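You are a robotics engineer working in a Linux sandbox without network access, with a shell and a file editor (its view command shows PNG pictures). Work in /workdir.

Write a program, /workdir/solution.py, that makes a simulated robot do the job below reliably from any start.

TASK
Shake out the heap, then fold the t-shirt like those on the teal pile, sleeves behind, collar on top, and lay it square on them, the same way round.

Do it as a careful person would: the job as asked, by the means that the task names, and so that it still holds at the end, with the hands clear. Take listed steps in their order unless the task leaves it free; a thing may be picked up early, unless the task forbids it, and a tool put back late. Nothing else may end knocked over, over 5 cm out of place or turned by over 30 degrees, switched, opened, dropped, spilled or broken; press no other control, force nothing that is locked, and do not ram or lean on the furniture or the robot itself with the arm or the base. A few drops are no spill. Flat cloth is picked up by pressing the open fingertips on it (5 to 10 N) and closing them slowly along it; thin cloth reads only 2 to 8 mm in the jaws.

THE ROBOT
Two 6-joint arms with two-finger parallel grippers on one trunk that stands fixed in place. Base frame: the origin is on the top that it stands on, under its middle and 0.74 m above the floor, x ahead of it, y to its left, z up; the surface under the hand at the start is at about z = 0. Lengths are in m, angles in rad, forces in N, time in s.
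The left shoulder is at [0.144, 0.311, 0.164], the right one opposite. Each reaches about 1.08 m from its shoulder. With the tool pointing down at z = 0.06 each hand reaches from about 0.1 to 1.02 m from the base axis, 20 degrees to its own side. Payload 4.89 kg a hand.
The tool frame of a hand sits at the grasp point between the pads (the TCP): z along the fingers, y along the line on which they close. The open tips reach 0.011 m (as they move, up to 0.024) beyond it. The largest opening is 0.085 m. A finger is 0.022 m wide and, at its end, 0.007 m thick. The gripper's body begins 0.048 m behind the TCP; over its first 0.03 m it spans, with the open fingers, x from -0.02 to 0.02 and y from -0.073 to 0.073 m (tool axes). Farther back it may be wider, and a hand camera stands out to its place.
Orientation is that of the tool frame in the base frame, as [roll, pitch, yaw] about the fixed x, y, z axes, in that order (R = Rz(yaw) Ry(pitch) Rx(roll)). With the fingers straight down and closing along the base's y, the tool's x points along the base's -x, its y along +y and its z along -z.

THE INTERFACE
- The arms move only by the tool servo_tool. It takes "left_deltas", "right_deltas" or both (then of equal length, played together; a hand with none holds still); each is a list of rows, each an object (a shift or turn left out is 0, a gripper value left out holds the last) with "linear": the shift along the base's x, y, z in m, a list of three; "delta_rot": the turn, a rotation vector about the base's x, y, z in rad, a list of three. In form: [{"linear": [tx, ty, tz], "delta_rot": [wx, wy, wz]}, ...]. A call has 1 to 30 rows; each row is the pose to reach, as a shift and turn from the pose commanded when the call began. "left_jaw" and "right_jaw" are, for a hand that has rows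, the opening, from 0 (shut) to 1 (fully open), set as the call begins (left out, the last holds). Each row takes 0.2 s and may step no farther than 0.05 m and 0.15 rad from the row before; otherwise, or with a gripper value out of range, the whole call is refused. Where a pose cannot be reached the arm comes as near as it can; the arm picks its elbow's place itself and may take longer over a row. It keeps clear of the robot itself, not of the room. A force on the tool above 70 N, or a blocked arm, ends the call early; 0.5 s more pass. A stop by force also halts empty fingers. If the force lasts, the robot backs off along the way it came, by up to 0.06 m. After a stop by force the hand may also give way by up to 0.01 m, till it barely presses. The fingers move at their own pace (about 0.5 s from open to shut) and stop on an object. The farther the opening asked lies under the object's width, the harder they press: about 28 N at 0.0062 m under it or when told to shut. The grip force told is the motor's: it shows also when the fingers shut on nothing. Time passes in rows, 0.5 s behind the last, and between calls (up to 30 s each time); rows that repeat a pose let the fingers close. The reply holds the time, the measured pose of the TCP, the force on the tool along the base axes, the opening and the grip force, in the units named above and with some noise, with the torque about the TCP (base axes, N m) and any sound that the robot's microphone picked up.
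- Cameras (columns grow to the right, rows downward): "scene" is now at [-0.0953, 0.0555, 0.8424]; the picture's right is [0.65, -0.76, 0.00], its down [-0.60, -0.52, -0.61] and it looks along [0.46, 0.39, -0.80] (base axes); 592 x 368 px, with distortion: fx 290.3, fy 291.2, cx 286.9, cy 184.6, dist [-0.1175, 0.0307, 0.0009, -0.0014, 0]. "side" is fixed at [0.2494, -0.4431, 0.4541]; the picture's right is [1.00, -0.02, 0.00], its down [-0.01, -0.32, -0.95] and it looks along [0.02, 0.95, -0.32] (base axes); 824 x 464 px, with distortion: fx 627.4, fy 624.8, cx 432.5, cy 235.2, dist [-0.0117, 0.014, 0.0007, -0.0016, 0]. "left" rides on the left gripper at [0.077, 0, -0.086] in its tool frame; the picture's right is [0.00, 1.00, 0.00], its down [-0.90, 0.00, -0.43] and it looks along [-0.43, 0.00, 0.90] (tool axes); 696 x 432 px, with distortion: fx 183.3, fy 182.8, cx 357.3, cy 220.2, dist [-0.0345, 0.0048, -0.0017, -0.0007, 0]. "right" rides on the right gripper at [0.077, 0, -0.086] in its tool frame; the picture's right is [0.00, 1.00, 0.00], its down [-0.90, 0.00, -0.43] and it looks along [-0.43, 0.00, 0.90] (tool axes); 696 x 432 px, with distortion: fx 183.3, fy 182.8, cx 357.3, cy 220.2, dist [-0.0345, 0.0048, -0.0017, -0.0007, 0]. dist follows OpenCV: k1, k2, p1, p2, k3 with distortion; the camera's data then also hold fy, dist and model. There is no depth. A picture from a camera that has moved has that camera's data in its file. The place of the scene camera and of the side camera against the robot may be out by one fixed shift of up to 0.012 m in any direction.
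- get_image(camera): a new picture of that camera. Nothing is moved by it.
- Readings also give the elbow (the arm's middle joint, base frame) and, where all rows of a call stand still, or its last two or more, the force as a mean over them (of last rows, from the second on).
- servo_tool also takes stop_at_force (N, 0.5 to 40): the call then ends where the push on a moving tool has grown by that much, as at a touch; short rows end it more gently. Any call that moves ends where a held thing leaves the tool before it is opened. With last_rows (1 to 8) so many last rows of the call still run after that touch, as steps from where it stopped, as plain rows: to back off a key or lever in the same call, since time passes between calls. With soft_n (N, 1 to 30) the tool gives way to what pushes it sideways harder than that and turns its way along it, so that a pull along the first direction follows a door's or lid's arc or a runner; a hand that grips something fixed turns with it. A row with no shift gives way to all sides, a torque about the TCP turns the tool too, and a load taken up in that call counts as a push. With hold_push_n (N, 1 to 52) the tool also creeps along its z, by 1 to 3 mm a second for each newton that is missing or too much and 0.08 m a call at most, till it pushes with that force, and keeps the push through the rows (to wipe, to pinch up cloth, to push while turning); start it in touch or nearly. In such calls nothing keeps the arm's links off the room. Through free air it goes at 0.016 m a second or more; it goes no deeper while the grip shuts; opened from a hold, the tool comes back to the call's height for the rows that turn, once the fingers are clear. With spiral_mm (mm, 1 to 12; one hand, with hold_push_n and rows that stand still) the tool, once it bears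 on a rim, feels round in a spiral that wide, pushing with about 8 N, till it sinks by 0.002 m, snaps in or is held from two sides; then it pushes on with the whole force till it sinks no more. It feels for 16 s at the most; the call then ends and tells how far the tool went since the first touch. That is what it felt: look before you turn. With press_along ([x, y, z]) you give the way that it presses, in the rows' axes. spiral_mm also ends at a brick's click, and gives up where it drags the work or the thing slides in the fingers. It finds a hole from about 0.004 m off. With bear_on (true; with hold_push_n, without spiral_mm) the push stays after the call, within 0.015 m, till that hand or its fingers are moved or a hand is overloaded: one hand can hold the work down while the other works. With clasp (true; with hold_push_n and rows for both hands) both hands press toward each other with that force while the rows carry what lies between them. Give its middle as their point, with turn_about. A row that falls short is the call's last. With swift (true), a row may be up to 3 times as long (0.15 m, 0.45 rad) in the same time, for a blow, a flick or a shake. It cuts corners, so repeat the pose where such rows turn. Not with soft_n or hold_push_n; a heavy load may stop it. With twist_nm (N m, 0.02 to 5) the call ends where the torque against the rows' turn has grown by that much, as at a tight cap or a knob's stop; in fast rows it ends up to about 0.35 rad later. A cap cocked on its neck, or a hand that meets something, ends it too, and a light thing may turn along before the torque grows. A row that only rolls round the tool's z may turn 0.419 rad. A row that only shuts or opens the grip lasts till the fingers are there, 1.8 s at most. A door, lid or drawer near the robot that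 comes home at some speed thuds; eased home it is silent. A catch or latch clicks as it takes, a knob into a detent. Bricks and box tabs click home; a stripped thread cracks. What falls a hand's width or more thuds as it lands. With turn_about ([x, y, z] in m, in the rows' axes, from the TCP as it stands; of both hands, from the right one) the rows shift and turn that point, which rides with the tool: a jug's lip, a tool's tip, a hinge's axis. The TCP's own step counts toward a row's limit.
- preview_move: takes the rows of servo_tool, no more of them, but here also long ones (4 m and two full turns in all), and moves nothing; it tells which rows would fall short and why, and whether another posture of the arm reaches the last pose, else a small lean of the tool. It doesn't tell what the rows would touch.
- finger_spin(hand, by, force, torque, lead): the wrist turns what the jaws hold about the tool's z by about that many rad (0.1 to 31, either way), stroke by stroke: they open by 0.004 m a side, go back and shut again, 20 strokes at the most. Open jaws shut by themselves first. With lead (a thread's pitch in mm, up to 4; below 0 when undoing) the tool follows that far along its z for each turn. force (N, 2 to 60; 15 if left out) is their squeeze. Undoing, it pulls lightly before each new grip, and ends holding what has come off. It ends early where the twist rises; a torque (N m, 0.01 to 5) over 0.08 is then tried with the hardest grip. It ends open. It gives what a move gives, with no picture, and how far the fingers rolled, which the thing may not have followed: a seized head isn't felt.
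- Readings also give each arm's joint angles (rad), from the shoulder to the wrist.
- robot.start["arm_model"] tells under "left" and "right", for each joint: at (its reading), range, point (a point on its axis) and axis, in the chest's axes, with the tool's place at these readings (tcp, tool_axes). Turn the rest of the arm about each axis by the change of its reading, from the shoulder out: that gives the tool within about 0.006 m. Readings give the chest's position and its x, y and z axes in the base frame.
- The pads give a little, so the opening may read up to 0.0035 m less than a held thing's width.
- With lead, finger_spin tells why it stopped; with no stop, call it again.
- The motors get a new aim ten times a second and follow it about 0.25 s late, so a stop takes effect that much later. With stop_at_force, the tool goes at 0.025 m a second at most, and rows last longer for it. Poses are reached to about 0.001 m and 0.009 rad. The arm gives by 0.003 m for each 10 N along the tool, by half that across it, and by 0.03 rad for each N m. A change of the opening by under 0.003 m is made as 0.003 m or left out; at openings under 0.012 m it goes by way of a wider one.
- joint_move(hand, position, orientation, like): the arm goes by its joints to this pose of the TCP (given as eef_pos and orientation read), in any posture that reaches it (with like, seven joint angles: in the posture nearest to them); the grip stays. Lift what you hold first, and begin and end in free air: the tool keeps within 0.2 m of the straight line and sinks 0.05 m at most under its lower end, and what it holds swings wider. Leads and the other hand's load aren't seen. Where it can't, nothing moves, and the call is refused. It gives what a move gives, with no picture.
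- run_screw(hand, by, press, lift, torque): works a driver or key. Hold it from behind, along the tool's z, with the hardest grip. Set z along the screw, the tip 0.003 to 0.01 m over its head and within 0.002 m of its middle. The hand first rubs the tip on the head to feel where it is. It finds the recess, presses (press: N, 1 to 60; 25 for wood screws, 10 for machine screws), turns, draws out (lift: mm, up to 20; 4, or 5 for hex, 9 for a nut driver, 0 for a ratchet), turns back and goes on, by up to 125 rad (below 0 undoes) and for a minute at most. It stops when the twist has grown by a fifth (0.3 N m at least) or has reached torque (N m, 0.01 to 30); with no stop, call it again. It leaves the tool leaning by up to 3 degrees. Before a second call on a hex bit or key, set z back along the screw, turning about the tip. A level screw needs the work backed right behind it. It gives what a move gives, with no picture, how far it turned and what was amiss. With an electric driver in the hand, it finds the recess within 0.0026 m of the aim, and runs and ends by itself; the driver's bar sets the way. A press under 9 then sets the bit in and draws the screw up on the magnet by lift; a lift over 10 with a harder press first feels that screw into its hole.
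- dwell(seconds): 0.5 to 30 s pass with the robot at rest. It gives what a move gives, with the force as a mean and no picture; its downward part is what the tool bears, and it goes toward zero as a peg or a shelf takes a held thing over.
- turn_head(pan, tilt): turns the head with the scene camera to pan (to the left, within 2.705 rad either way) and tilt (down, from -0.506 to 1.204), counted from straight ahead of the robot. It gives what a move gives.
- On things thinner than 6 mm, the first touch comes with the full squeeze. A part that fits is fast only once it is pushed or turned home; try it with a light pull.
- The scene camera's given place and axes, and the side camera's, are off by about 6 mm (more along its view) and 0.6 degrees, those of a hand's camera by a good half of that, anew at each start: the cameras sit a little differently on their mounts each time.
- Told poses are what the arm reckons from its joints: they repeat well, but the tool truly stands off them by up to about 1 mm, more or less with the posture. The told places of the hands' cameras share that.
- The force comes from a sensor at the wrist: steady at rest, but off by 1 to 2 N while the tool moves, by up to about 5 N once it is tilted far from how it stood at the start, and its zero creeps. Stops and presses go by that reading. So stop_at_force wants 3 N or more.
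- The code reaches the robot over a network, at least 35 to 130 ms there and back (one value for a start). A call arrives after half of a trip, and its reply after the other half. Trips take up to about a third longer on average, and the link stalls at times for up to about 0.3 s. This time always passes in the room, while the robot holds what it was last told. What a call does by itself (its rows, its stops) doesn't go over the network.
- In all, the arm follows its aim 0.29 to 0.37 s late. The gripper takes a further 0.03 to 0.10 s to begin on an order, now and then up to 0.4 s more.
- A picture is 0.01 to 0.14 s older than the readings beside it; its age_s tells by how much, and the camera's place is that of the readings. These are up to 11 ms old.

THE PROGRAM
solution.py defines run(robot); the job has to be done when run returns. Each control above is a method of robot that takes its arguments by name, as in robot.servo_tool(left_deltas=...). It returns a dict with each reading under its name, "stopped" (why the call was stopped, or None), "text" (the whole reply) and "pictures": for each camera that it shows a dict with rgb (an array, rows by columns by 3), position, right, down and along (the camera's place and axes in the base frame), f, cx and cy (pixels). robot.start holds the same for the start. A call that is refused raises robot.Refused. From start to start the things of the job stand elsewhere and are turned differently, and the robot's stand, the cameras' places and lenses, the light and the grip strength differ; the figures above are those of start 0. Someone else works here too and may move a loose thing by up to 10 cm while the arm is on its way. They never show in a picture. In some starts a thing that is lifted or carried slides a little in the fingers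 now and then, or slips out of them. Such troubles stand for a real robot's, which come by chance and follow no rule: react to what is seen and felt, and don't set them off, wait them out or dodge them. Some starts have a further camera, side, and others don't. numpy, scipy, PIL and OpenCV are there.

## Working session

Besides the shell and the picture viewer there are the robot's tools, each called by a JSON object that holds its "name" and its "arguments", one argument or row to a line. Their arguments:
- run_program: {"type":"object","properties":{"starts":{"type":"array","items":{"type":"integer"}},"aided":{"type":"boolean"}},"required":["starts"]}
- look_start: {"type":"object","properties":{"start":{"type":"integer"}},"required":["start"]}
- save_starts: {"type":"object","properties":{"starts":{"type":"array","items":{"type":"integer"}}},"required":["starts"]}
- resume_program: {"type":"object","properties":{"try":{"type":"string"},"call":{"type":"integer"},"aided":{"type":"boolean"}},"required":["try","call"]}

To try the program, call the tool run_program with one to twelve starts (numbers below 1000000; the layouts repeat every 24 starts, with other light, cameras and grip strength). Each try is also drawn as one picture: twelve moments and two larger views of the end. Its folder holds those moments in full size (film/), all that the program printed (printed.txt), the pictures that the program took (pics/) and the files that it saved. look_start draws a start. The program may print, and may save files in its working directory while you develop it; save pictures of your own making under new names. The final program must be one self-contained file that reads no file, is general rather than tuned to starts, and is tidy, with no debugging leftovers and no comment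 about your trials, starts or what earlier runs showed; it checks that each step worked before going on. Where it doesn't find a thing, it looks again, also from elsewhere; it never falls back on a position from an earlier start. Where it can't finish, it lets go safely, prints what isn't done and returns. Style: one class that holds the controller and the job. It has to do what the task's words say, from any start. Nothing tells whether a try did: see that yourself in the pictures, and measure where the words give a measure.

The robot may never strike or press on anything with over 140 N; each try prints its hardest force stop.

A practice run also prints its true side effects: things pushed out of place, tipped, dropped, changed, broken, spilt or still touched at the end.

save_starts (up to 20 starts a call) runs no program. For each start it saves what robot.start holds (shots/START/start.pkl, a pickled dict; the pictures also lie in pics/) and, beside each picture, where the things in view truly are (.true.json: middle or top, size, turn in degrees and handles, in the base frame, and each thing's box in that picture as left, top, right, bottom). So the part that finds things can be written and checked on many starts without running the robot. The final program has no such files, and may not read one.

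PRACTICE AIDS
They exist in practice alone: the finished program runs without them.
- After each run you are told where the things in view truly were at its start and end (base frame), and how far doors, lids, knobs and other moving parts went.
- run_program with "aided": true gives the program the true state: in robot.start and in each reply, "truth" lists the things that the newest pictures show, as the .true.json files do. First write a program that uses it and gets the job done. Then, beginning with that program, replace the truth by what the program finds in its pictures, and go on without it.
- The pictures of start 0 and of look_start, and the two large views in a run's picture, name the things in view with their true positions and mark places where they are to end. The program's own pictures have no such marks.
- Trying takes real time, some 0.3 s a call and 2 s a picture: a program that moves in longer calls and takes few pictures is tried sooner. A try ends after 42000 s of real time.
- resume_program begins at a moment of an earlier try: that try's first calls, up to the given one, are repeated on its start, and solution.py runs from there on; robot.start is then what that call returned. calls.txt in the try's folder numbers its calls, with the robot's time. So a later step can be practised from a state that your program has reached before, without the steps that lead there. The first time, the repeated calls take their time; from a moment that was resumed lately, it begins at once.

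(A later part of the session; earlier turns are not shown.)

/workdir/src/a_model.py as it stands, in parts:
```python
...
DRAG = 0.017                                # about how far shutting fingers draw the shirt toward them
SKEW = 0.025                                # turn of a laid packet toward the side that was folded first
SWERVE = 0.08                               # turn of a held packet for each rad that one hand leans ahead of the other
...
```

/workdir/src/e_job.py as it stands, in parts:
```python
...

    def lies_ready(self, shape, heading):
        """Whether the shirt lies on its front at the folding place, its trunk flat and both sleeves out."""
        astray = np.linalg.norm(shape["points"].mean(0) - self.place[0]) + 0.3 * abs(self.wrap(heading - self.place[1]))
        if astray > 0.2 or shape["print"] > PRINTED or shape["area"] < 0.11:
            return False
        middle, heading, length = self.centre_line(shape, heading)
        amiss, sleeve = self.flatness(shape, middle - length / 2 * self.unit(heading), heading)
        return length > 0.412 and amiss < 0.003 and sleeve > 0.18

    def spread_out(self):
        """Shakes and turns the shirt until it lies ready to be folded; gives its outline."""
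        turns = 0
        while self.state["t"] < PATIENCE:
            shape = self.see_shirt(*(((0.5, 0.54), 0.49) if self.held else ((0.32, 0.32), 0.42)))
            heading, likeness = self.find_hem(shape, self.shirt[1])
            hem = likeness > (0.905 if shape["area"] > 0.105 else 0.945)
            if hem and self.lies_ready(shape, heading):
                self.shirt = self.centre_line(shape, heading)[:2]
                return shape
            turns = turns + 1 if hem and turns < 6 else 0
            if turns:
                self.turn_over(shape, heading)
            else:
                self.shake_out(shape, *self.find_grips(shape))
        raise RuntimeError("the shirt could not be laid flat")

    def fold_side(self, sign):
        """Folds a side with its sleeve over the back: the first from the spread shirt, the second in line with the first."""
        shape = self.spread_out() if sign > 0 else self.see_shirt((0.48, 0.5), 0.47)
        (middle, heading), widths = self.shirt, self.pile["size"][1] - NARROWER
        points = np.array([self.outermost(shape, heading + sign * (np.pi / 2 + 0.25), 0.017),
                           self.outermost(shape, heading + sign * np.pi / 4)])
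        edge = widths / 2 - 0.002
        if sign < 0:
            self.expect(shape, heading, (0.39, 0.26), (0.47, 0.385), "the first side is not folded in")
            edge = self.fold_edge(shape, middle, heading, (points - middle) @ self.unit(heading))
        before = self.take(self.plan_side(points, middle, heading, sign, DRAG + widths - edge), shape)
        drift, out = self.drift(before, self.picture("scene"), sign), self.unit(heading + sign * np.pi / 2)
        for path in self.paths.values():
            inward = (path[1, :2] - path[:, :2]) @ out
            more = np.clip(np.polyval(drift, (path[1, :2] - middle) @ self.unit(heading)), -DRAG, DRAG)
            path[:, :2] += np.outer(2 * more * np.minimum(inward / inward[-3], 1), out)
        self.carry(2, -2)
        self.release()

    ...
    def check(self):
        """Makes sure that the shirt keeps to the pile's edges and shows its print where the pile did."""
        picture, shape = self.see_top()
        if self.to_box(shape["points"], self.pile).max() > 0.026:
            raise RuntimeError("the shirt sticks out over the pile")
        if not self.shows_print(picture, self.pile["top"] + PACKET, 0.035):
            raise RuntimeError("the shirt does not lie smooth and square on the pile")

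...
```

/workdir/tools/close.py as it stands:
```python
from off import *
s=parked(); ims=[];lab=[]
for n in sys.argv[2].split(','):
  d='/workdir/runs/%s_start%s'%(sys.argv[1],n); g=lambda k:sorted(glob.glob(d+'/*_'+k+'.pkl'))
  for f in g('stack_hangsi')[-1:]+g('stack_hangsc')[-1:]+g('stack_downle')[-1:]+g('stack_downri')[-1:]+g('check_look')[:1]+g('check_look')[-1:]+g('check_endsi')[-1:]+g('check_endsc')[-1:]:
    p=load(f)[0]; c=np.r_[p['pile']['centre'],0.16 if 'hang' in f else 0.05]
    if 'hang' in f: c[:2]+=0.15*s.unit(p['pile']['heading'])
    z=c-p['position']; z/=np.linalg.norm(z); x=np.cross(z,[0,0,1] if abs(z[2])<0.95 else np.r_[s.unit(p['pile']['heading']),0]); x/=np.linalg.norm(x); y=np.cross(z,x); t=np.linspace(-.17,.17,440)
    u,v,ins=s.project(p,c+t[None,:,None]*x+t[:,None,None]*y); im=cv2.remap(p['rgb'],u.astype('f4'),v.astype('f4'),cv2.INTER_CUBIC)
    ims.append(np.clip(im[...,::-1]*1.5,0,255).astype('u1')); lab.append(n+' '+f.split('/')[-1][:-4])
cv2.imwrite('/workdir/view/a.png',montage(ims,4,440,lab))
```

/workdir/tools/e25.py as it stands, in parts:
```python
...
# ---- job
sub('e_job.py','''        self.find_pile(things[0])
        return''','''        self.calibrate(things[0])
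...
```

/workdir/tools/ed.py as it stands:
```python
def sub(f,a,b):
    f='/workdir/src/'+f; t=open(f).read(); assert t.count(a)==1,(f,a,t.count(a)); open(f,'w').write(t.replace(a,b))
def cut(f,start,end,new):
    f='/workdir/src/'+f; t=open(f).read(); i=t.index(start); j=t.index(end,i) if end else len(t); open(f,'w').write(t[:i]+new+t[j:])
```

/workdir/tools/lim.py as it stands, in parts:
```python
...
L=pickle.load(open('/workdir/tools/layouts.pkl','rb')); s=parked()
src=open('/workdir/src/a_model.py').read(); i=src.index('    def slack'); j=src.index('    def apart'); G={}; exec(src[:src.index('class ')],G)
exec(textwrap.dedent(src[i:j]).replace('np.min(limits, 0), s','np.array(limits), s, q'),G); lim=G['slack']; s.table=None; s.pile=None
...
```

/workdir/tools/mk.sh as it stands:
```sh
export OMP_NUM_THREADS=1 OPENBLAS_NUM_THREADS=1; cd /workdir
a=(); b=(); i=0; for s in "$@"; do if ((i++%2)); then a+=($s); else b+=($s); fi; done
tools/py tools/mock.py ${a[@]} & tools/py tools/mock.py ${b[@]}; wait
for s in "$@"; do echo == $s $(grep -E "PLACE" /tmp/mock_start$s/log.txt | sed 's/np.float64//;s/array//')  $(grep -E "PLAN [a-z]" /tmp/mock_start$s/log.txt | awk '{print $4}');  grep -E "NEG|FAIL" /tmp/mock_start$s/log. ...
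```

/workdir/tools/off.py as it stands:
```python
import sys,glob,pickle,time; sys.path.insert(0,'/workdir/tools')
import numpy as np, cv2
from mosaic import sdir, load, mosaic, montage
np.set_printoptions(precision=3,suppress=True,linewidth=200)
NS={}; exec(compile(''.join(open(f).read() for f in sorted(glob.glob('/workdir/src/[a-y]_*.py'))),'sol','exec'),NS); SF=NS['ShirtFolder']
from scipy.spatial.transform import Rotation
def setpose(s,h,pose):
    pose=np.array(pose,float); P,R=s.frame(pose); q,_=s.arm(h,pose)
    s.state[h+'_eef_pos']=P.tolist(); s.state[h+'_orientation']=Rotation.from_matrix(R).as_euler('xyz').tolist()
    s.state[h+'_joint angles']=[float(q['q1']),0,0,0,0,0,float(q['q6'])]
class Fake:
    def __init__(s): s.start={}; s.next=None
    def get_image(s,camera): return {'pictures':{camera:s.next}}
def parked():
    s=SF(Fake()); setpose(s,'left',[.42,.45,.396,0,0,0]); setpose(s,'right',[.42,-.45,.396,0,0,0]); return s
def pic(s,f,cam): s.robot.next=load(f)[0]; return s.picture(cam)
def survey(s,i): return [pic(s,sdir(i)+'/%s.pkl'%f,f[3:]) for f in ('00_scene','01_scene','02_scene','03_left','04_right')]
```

View /workdir/view/a.png

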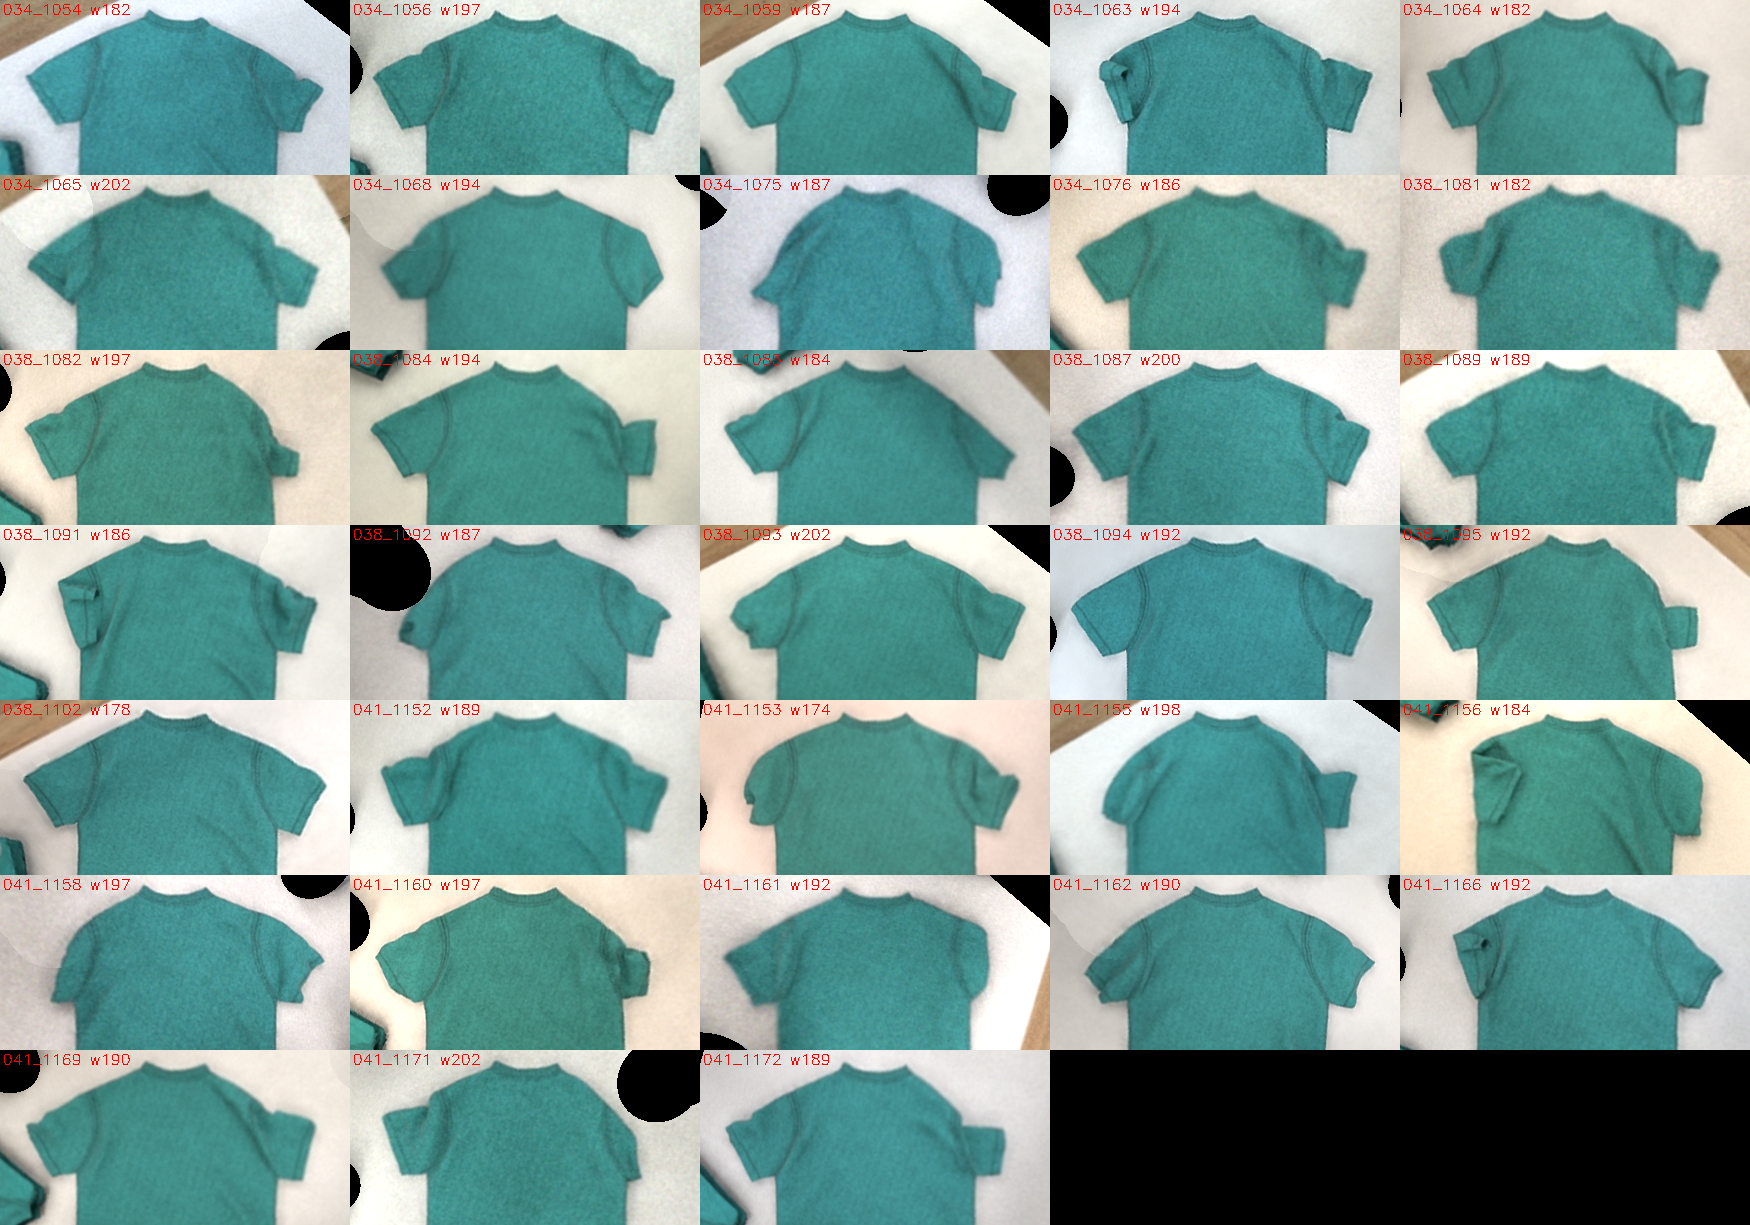

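```bash
cd /workdir && cat > tools/e1.py <<'E'
from ed import *
sub('e_job.py',"(0.39, 0.26), (0.47, 0.385)","(0.39, 0.225), (0.47, 0.385)")
sub('e_job.py',"def lies_ready(self, shape, heading):","def lies_ready(self, shape, heading, reach):")
sub('e_job.py',"its trunk flat and both sleeves out.","its trunk flat and both sleeves reaching out.")
sub('e_job.py',"sleeve > 0.18","sleeve > reach")
sub('e_job.py',"self.lies_ready(shape, heading):","self.lies_ready(shape, heading, 0.205 - 0.005 * turns):")
sub('e_job.py',"edge = widths / 2 - 0.002","edge = widths / 2")
sub('e_job.py',".max() > 0.026",".max() > 0.022")
sub('a_model.py',"SKEW = 0.025","SKEW = 0.012")
E
tools/py tools/e1.py; cat > src/zz_var.py <<'E'
LIMIT = {'shake_out': 450, 'turn_over': 500}
FAULT = {}
def variant(n):
    pass
E
cat src/*.py > solution.py; cp -r src old/src042; bash tools/mk.sh 2 12 2>&1 | grep -v NEG
```

```text
12 t 155.3 cpu 28 released 6 {('brush', 'work'): -0.023}
2 t 153.5 cpu 34 released 6 {('brush', 'work'): -0.019}
== 2 PLACE [0.36 0.02] -0.92 cpu 25 0.5 0.1 0.1 0.3 1.4 4.3
== 12 PLACE [0.4 0.1] 1.05 cpu 17 0.4 0.2 0.3 0.1 1.4 4.0
```

{"name": "run_program", "arguments": {
  "starts": [1154,1157,1159,1163,1164,1165,1167,1168,1170,1173,1174,1175]
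}}

```text
start 1154: the program ran to its end; ended at 331 s after 170 calls; force stops 0; side effects: none; picture: runs/042_start1154/film.png
truly, at the start (base frame, m): snowflake t-shirt middle [0.294, 0.233, 0.032], its own corners (two of the hem, then the upper outer ends) [[0.22, 0.261, 0.001], [0.29, 0.239, 0.001], [0.3, 0.123, 0.001], [0.275, 0.326, 0.001]], the middle of its top edge [0.362, 0.179, 0.005], 21% lying open
truly, at the end (base frame, m): snowflake t-shirt middle [0.1, -0.215, 0.055], its own corners (two of the hem, then the upper outer ends) [[0.18, -0.194, 0.046], [0.172, -0.263, 0.048], [0.147, -0.257, 0.056], [0.131, -0.247, 0.055]], the middle of its top edge [0.228, -0.209, 0.043], 29% lying open; folded teal t-shirt middle [0.113, -0.21, 0.031], turned -97.0 degrees; folded teal t-shirt middle [0.12, -0.216, 0.01], turned -98.0 degrees

start 1157: the program ran to its end; ended at 258 s after 141 calls; force stops 0; side effects: none; picture: runs/042_start1157/film.png
truly, at the start (base frame, m): snowflake t-shirt middle [0.477, -0.385, 0.032], its own corners (two of the hem, then the upper outer ends) [[0.529, -0.324, 0.002], [0.484, -0.382, 0.001], [0.372, -0.351, 0.001], [0.571, -0.399, 0.001]], the middle of its top edge [0.402, -0.429, 0.005], 21% lying open; folded teal t-shirt middle [0.327, 0.027, 0.031], turned 124.0 degrees; folded teal t-shirt middle [0.319, 0.026, 0.01], turned 123.0 degrees
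truly, at the end (base frame, m): snowflake t-shirt middle [0.337, 0.032, 0.056], its own corners (two of the hem, then the upper outer ends) [[0.293, -0.052, 0.051], [0.25, 0.027, 0.048], [0.286, 0.006, 0.06], [0.311, 0.021, 0.068]], the middle of its top edge [0.232, -0.035, 0.043], 27% lying open; folded teal t-shirt middle [0.327, 0.027, 0.031], turned 124.0 degrees; folded teal t-shirt middle [0.319, 0.026, 0.01], turned 123.0 degrees

start 1159: the program ran to its end; ended at 251 s after 129 calls; force stops 0; side effects: none; picture: runs/042_start1159/film.png
truly, at the start (base frame, m): snowflake t-shirt middle [0.233, 0.229, 0.032], its own corners (two of the hem, then the upper outer ends) [[0.155, 0.245, 0.001], [0.228, 0.234, 0.001], [0.256, 0.121, 0.001], [0.199, 0.318, 0.001]], the middle of its top edge [0.309, 0.186, 0.005], 21% lying open; mailer leaflet middle [0.519, 0.88, 0.113], turned -90.0 degrees
truly, at the end (base frame, m): snowflake t-shirt middle [-0.013, -0.201, 0.057], its own corners (two of the hem, then the upper outer ends) [[0.059, -0.156, 0.047], [0.052, -0.227, 0.049], [0.018, -0.182, 0.057], [-0.012, -0.207, 0.061]], the middle of its top edge [0.104, -0.168, 0.043], 28% lying open; folded teal t-shirt middle [-0.006, -0.198, 0.031], turned -77.0 degrees; folded teal t-shirt middle [0.002, -0.189, 0.01], turned -78.0 degrees

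start 1163: the program ran to its end; ended at 258 s after 141 calls; force stops 0; side effects: none; picture: runs/042_start1163/film.png
truly, at the start (base frame, m): snowflake t-shirt middle [0.319, 0.317, 0.032], its own corners (two of the hem, then the upper outer ends) [[0.242, 0.296, 0.001], [0.312, 0.319, 0.001], [0.387, 0.23, 0.001], [0.25, 0.381, 0.001]], the middle of its top edge [0.406, 0.311, 0.005], 20% lying open; mailer leaflet middle [0.619, 0.88, 0.113], turned -90.0 degrees
truly, at the end (base frame, m): snowflake t-shirt middle [0.112, -0.186, 0.054], its own corners (two of the hem, then the upper outer ends) [[0.188, -0.141, 0.044], [0.198, -0.226, 0.044], [0.142, -0.162, 0.051], [0.172, -0.23, 0.058]], the middle of its top edge [0.236, -0.172, 0.043], 29% lying open; folded teal t-shirt middle [0.125, -0.181, 0.031], turned -87.0 degrees; folded teal t-shirt middle [0.135, -0.178, 0.01], turned -88.0 degrees

start 1164: the program ran to its end; ended at 240 s after 128 calls; force stops 0; side effects: none; picture: runs/042_start1164/film.png
truly, at the start (base frame, m): snowflake t-shirt middle [0.321, 0.225, 0.032], its own corners (two of the hem, then the upper outer ends) [[0.242, 0.224, 0.001], [0.315, 0.229, 0.001], [0.366, 0.124, 0.001], [0.27, 0.305, 0.001]], the middle of its top edge [0.404, 0.198, 0.005], 21% lying open
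truly, at the end (base frame, m): snowflake t-shirt middle [0.096, -0.191, 0.055], its own corners (two of the hem, then the upper outer ends) [[0.171, -0.147, 0.046], [0.168, -0.214, 0.054], [0.114, -0.161, 0.06], [0.116, -0.216, 0.061]], the middle of its top edge [0.215, -0.161, 0.043], 28% lying open; folded teal t-shirt middle [0.116, -0.184, 0.031], turned -77.0 degrees; folded teal t-shirt middle [0.124, -0.176, 0.01], turned -78.0 degrees

start 1165: the program ran to its end; ended at 254 s after 131 calls; force stops 0; side effects: none; picture: runs/042_start1165/film.png
truly, at the start (base frame, m): snowflake t-shirt middle [0.231, -0.241, 0.032], its own corners (two of the hem, then the upper outer ends) [[0.305, -0.27, 0.001], [0.236, -0.247, 0.001], [0.228, -0.131, 0.001], [0.249, -0.334, 0.001]], the middle of its top edge [0.165, -0.185, 0.005], 21% lying open; folded teal t-shirt middle [0.416, 0.19, 0.031], turned 87.0 degrees; folded teal t-shirt middle [0.408, 0.192, 0.01], turned 85.0 degrees
truly, at the end (base frame, m): snowflake t-shirt middle [0.432, 0.19, 0.057], its own corners (two of the hem, then the upper outer ends) [[0.354, 0.166, 0.057], [0.359, 0.242, 0.043], [0.387, 0.179, 0.056], [0.42, 0.224, 0.073]], the middle of its top edge [0.313, 0.182, 0.043], 28% lying open; folded teal t-shirt middle [0.416, 0.19, 0.031], turned 87.0 degrees; folded teal t-shirt middle [0.408, 0.192, 0.01], turned 85.0 degrees

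start 1167: the program ran to its end; ended at 509 s after 207 calls; force stops 0; side effects: none; picture: runs/042_start1167/film.png
truly, at the start (base frame, m): snowflake t-shirt middle [0.516, -0.359, 0.032], its own corners (two of the hem, then the upper outer ends) [[0.583, -0.317, 0.002], [0.524, -0.359, 0.001], [0.425, -0.298, 0.001], [0.602, -0.399, 0.001]], the middle of its top edge [0.432, -0.381, 0.005], 21% lying open; folded teal t-shirt middle [0.278, 0.037, 0.031], turned 158.0 degrees; folded teal t-shirt middle [0.276, 0.031, 0.01], turned 157.0 degrees
truly, at the end (base frame, m): snowflake t-shirt middle [0.489, -0.331, 0.006], its own corners (two of the hem, then the upper outer ends) [[0.652, -0.504, 0.022], [0.363, -0.538, 0.023], [0.359, -0.244, 0.028], [0.649, -0.265, 0.003]], the middle of its top edge [0.473, -0.132, 0.002], 83% lying open
practice limit at turn_over

start 1168: the program ran to its end; ended at 255 s after 142 calls; force stops 0; side effects: none; picture: runs/042_start1168/film.png
truly, at the start (base frame, m): snowflake t-shirt middle [0.252, -0.312, 0.032], its own corners (two of the hem, then the upper outer ends) [[0.328, -0.289, 0.001], [0.26, -0.314, 0.001], [0.181, -0.228, 0.001], [0.324, -0.373, 0.001]], the middle of its top edge [0.165, -0.309, 0.005], 20% lying open; folded teal t-shirt middle [0.377, 0.182, 0.031], turned 75.0 degrees; folded teal t-shirt middle [0.371, 0.185, 0.01], turned 74.0 degrees
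truly, at the end (base frame, m): snowflake t-shirt middle [0.395, 0.179, 0.055], its own corners (two of the hem, then the upper outer ends) [[0.312, 0.175, 0.044], [0.313, 0.223, 0.046], [0.359, 0.158, 0.063], [0.381, 0.223, 0.062]], the middle of its top edge [0.274, 0.214, 0.043], 27% lying open; folded teal t-shirt middle [0.377, 0.182, 0.031], turned 75.0 degrees; folded teal t-shirt middle [0.371, 0.185, 0.01], turned 74.0 degrees

start 1170: the program ran to its end; ended at 244 s after 137 calls; force stops 0; side effects: none; picture: runs/042_start1170/film.png
truly, at the start (base frame, m): snowflake t-shirt middle [0.253, 0.173, 0.032], its own corners (two of the hem, then the upper outer ends) [[0.175, 0.164, 0.001], [0.246, 0.177, 0.001], [0.308, 0.078, 0.001], [0.194, 0.247, 0.001]], the middle of its top edge [0.339, 0.155, 0.005], 21% lying open; mailer leaflet middle [0.569, 0.83, 0.113], turned -90.0 degrees
truly, at the end (base frame, m): snowflake t-shirt middle [0.041, -0.183, 0.059], its own corners (two of the hem, then the upper outer ends) [[0.093, -0.169, 0.064], [0.103, -0.225, 0.045], [0.039, -0.234, 0.058], [0.078, -0.206, 0.074]], the middle of its top edge [0.163, -0.188, 0.043], 26% lying open; folded teal t-shirt middle [0.056, -0.183, 0.031], turned -99.0 degrees; folded teal t-shirt middle [0.063, -0.189, 0.01], turned -100.0 degrees

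start 1173: the program ran to its end; ended at 327 s after 164 calls; force stops 0; side effects: none; picture: runs/042_start1173/film.png
truly, at the start (base frame, m): snowflake t-shirt middle [0.163, -0.175, 0.032], its own corners (two of the hem, then the upper outer ends) [[0.239, -0.198, 0.001], [0.168, -0.18, 0.001], [0.152, -0.065, 0.001], [0.187, -0.266, 0.001]], the middle of its top edge [0.092, -0.124, 0.005], 21% lying open; folded teal t-shirt middle [0.353, 0.182, 0.031], turned 84.0 degrees; folded teal t-shirt middle [0.346, 0.186, 0.01], turned 83.0 degrees
truly, at the end (base frame, m): snowflake t-shirt middle [0.363, 0.184, 0.056], its own corners (two of the hem, then the upper outer ends) [[0.274, 0.182, 0.046], [0.272, 0.227, 0.046], [0.355, 0.241, 0.066], [0.389, 0.164, 0.053]], the middle of its top edge [0.243, 0.189, 0.043], 26% lying open; folded teal t-shirt middle [0.353, 0.182, 0.031], turned 84.0 degrees; folded teal t-shirt middle [0.346, 0.186, 0.01], turned 83.0 degrees

start 1174: the program ran to its end; ended at 336 s after 165 calls; force stops 0; side effects: none; picture: runs/042_start1174/film.png
truly, at the start (base frame, m): snowflake t-shirt middle [0.155, -0.236, 0.031], its own corners (two of the hem, then the upper outer ends) [[0.23, -0.213, 0.001], [0.161, -0.237, 0.001], [0.084, -0.149, 0.001], [0.225, -0.298, 0.001]], the middle of its top edge [0.067, -0.231, 0.005], 20% lying open; folded teal t-shirt middle [0.388, 0.197, 0.031], turned 73.0 degrees; folded teal t-shirt middle [0.382, 0.199, 0.01], turned 71.0 degrees
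truly, at the end (base frame, m): snowflake t-shirt middle [0.402, 0.192, 0.056], its own corners (two of the hem, then the upper outer ends) [[0.314, 0.198, 0.046], [0.32, 0.244, 0.043], [0.361, 0.162, 0.056], [0.387, 0.216, 0.061]], the middle of its top edge [0.284, 0.226, 0.043], 27% lying open; folded teal t-shirt middle [0.388, 0.197, 0.031], turned 73.0 degrees; folded teal t-shirt middle [0.382, 0.199, 0.01], turned 71.0 degrees

start 1175: the program ran to its end; ended at 244 s after 135 calls; force stops 0; side effects: none; picture: runs/042_start1175/film.png
truly, at the start (base frame, m): snowflake t-shirt middle [0.26, -0.327, 0.032], its own corners (two of the hem, then the upper outer ends) [[0.337, -0.347, 0.001], [0.266, -0.332, 0.001], [0.243, -0.218, 0.001], [0.29, -0.417, 0.001]], the middle of its top edge [0.187, -0.28, 0.005], 21% lying open; folded teal t-shirt middle [0.354, 0.112, 0.031], turned 102.0 degrees; folded teal t-shirt middle [0.346, 0.103, 0.01], turned 101.0 degrees
truly, at the end (base frame, m): snowflake t-shirt middle [0.359, 0.112, 0.057], its own corners (two of the hem, then the upper outer ends) [[0.286, 0.037, 0.047], [0.294, 0.133, 0.043], [0.348, 0.091, 0.051], [0.306, 0.112, 0.057]], the middle of its top edge [0.238, 0.091, 0.038], 27% lying open; folded teal t-shirt middle [0.354, 0.112, 0.031], turned 102.0 degrees; folded teal t-shirt middle [0.346, 0.103, 0.01], turned 101.0 degrees
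```

```bash
cd /workdir; tools/py tools/fin.py 042; for d in runs/042_*; do echo $(basename $d) $(grep PLACE $d/log.txt | cut -c6-24) $(grep AMISS $d/log.txt | sed -E 's/.*\(0\.([0-9]{3})[0-9]*\)\)/\1/') $(grep CHECK $d/log.txt | head -1 | sed -E 's/along.*left/left/;s/scores.*aside/aside/' | cut -c12-) "->" $(grep CHECK $d/log.txt | tail -1 | awk '{print $4, $NF}'); grep FAIL $d/log.txt; done; grep -E "FAIL|PLAN [a-z]|HEM|AMISS|STAGE|PLACE|GRIPS|SIZE|FLAT" runs/042_start1167/log.txt | cut -c1-130; O=b tools/py tools/seq.py 042 1167 340 5
```

```text
1154 top 9 bot 1 L 3 R 11 cam h 0.38 off 0.00
1157 top 10 bot -0 L -0 R 1 cam h 0.38 off 0.00
1159 top 10 bot -4 L -0 R 11 cam h 0.38 off 0.00
1163 top 12 bot 7 L 4 R 10 cam h 0.38 off 0.00
1164 top -0 bot 8 L 0 R 4 cam h 0.38 off 0.06
1165 top 1 bot 6 L 1 R 8 cam h 0.38 off 0.00
1168 top 5 bot 8 L -2 R 4 cam h 0.38 off 0.00
1170 top 8 bot 2 L 1 R 4 cam h 0.38 off 0.00
1173 top 7 bot -4 L -6 R 4 cam h 0.38 off 0.00
1174 top 3 bot -0 L -5 R -2 cam h 0.37 off 0.00
1175 top 11 bot -2 L 1 R -6 cam h 0.38 off 0.00
042_start1154 [0.36 0.08] -1.18 195 226 over 0.016 left [ 0. -0.002 -0.001 -0.001 0. ] aside -0.009 -> 0.014 0.002
042_start1157 [ 0.5 -0.28] -1.6 213 over 0.017 left [ 0.007 -0.001 0.003 0.007 0.007] aside 0.015 -> 0.014 -0.000
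042_start1159 [0.32 0.07] -1.26 207 over 0.015 left [0.007 0.006 0.008 0.006 0.006] aside -0.005 -> 0.014 -0.004
042_start1163 [0.4 0.02] -1.18 250 over 0.015 left [ 0.007 -0.001 0.003 0.007 0.009] aside 0.012 -> 0.015 -0.001
042_start1164 [0.39 0.02] -1.13 227 over 0.013 left [ 0. -0.001 0.001 -0.001 0. ] aside -0.001 -> 0.013 -0.001
042_start1165 [ 0.32 -0.13] 2.62 223 over 0.012 left [0.009 0.003 0.005 0.01 0.01 ] aside 0.005 -> 0.012 0.004
042_start1167 [ 0.5 -0.3] -1.57 237 184 ->
FAIL halve 200.4 the hands found no way to their goals
FAIL halve 227.0 the hands found no way to their goals
042_start1168 [ 0.31 -0.14] 2.62 236 over 0.013 left [ 0.007 -0.001 0.002 0.006 0.007] aside 0.012 -> 0.012 -0.004
042_start1170 [0.36 0.08] -1.31 205 over 0.010 left [0.006 0.001 0.002 0.007 0.005] aside 0.005 -> 0.010 0.005
042_start1173 [ 0.3 -0.15] 2.75 185 202 over 0.009 left [0.009 0.001 0.003 0.01 0.011] aside 0.013 -> 0.010 -0.002
042_start1174 [ 0.33 -0.14] 2.58 192 247 over 0.006 left [0.007 0.001 0.004 0.007 0.007] aside 0.010 -> 0.007 -0.001
042_start1175 [ 0.35 -0.22] -1.1 246 over 0.017 left [-0.001 -0.002 -0. -0. -0.001] aside 0.003 -> 0.014 0.002
PLACE [ 0.5 -0.3] -1.57 cpu 350
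HEM [1.258 0.616] print 0.0001 cut 0.00 area 0.029 length 0.165
GRIPS None (0.39, 0.34)
STAGE [ 0.5  -0.28] 1.31 cpu 6
PLAN shake_out cost 1.0 apart 0.024
HEM [1.418 0.979] print 0.0021 cut 0.00 area 0.097 length 0.327
PLAN turn_over cost 1.5 apart 0.022
HEM [-1.542  1.002] print 0.0001 cut 0.00 area 0.146 length 0.441
FLAT (array([ 0.493, -0.336]), np.float64(-1.5428469823015107), np.float64(0.43430871516653735))
AMISS (np.float64(0.0), np.float64(0.23769211947578697))
FLAT (array([ 0.493, -0.336]), np.float64(-1.5428469823015107), np.float64(0.43430871516653735))
PLAN fold_side cost 0.4 apart 0.059
SIZE fold_side [0.439 0.325]
PLAN fold_side cost 0.8 apart 0.006
SIZE halve [0.436 0.175]
PLAN halve cost 30.5 apart 0.009
FAIL halve 200.4 the hands found no way to their goals
SIZE halve [0.442 0.18 ]
PLAN halve cost 31.1 apart 0.007
FAIL halve 227.0 the hands found no way to their goals
HEM [-0.022  0.733] print 0.0000 cut 0.00 area 0.073 length 0.183
GRIPS None (0.39, 0.34)
STAGE [ 0.5  -0.24] 2.09 cpu 9
PLAN shake_out cost 3.3 apart 0.033
HEM [1.698 0.744] print 0.0000 cut 0.00 area 0.056 length 0.201
GRIPS None (0.39, 0.34)
STAGE [ 0.5  -0.28] 1.31 cpu 5
PLAN shake_out cost 1.1 apart 0.025
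HEM [1.258 0.768] print 0.0014 cut 0.00 area 0.094 length 0.274
GRIPS None (0.27, 0.44)
STAGE [ 0.47 -0.29] 1.18 cpu 29
PLAN shake_out cost 6.5 apart 0.023
HEM [1.018 0.874] print 0.0001 cut 0.00 area 0.089 length 0.373
GRIPS None (0.39, 0.34)
STAGE [ 0.5  -0.28] 1.31 cpu 6
PLAN shake_out cost 2.6 apart 0.016
HEM [1.178 0.85 ] print 0.0001 cut 0.00 area 0.095 length 0.296
GRIPS None (0.39, 0.34)
STAGE [ 0.5  -0.28] 1.31 cpu 4
PLAN shake_out cost 1.0 apart 0.027
HEM [1.258 0.971] print 0.0001 cut 0.00 area 0.100 length 0.310
PLAN turn_over cost 1.4 apart 0.029
HEM [-1.462  0.992] print 0.0001 cut 0.00 area 0.126 length 0.420
FLAT (array([ 0.491, -0.335]), np.float64(-1.4907568003719447), np.float64(0.41538654359316707))
AMISS (np.float64(0.00017999999999999998), np.float64(0.18497848296062833))
```

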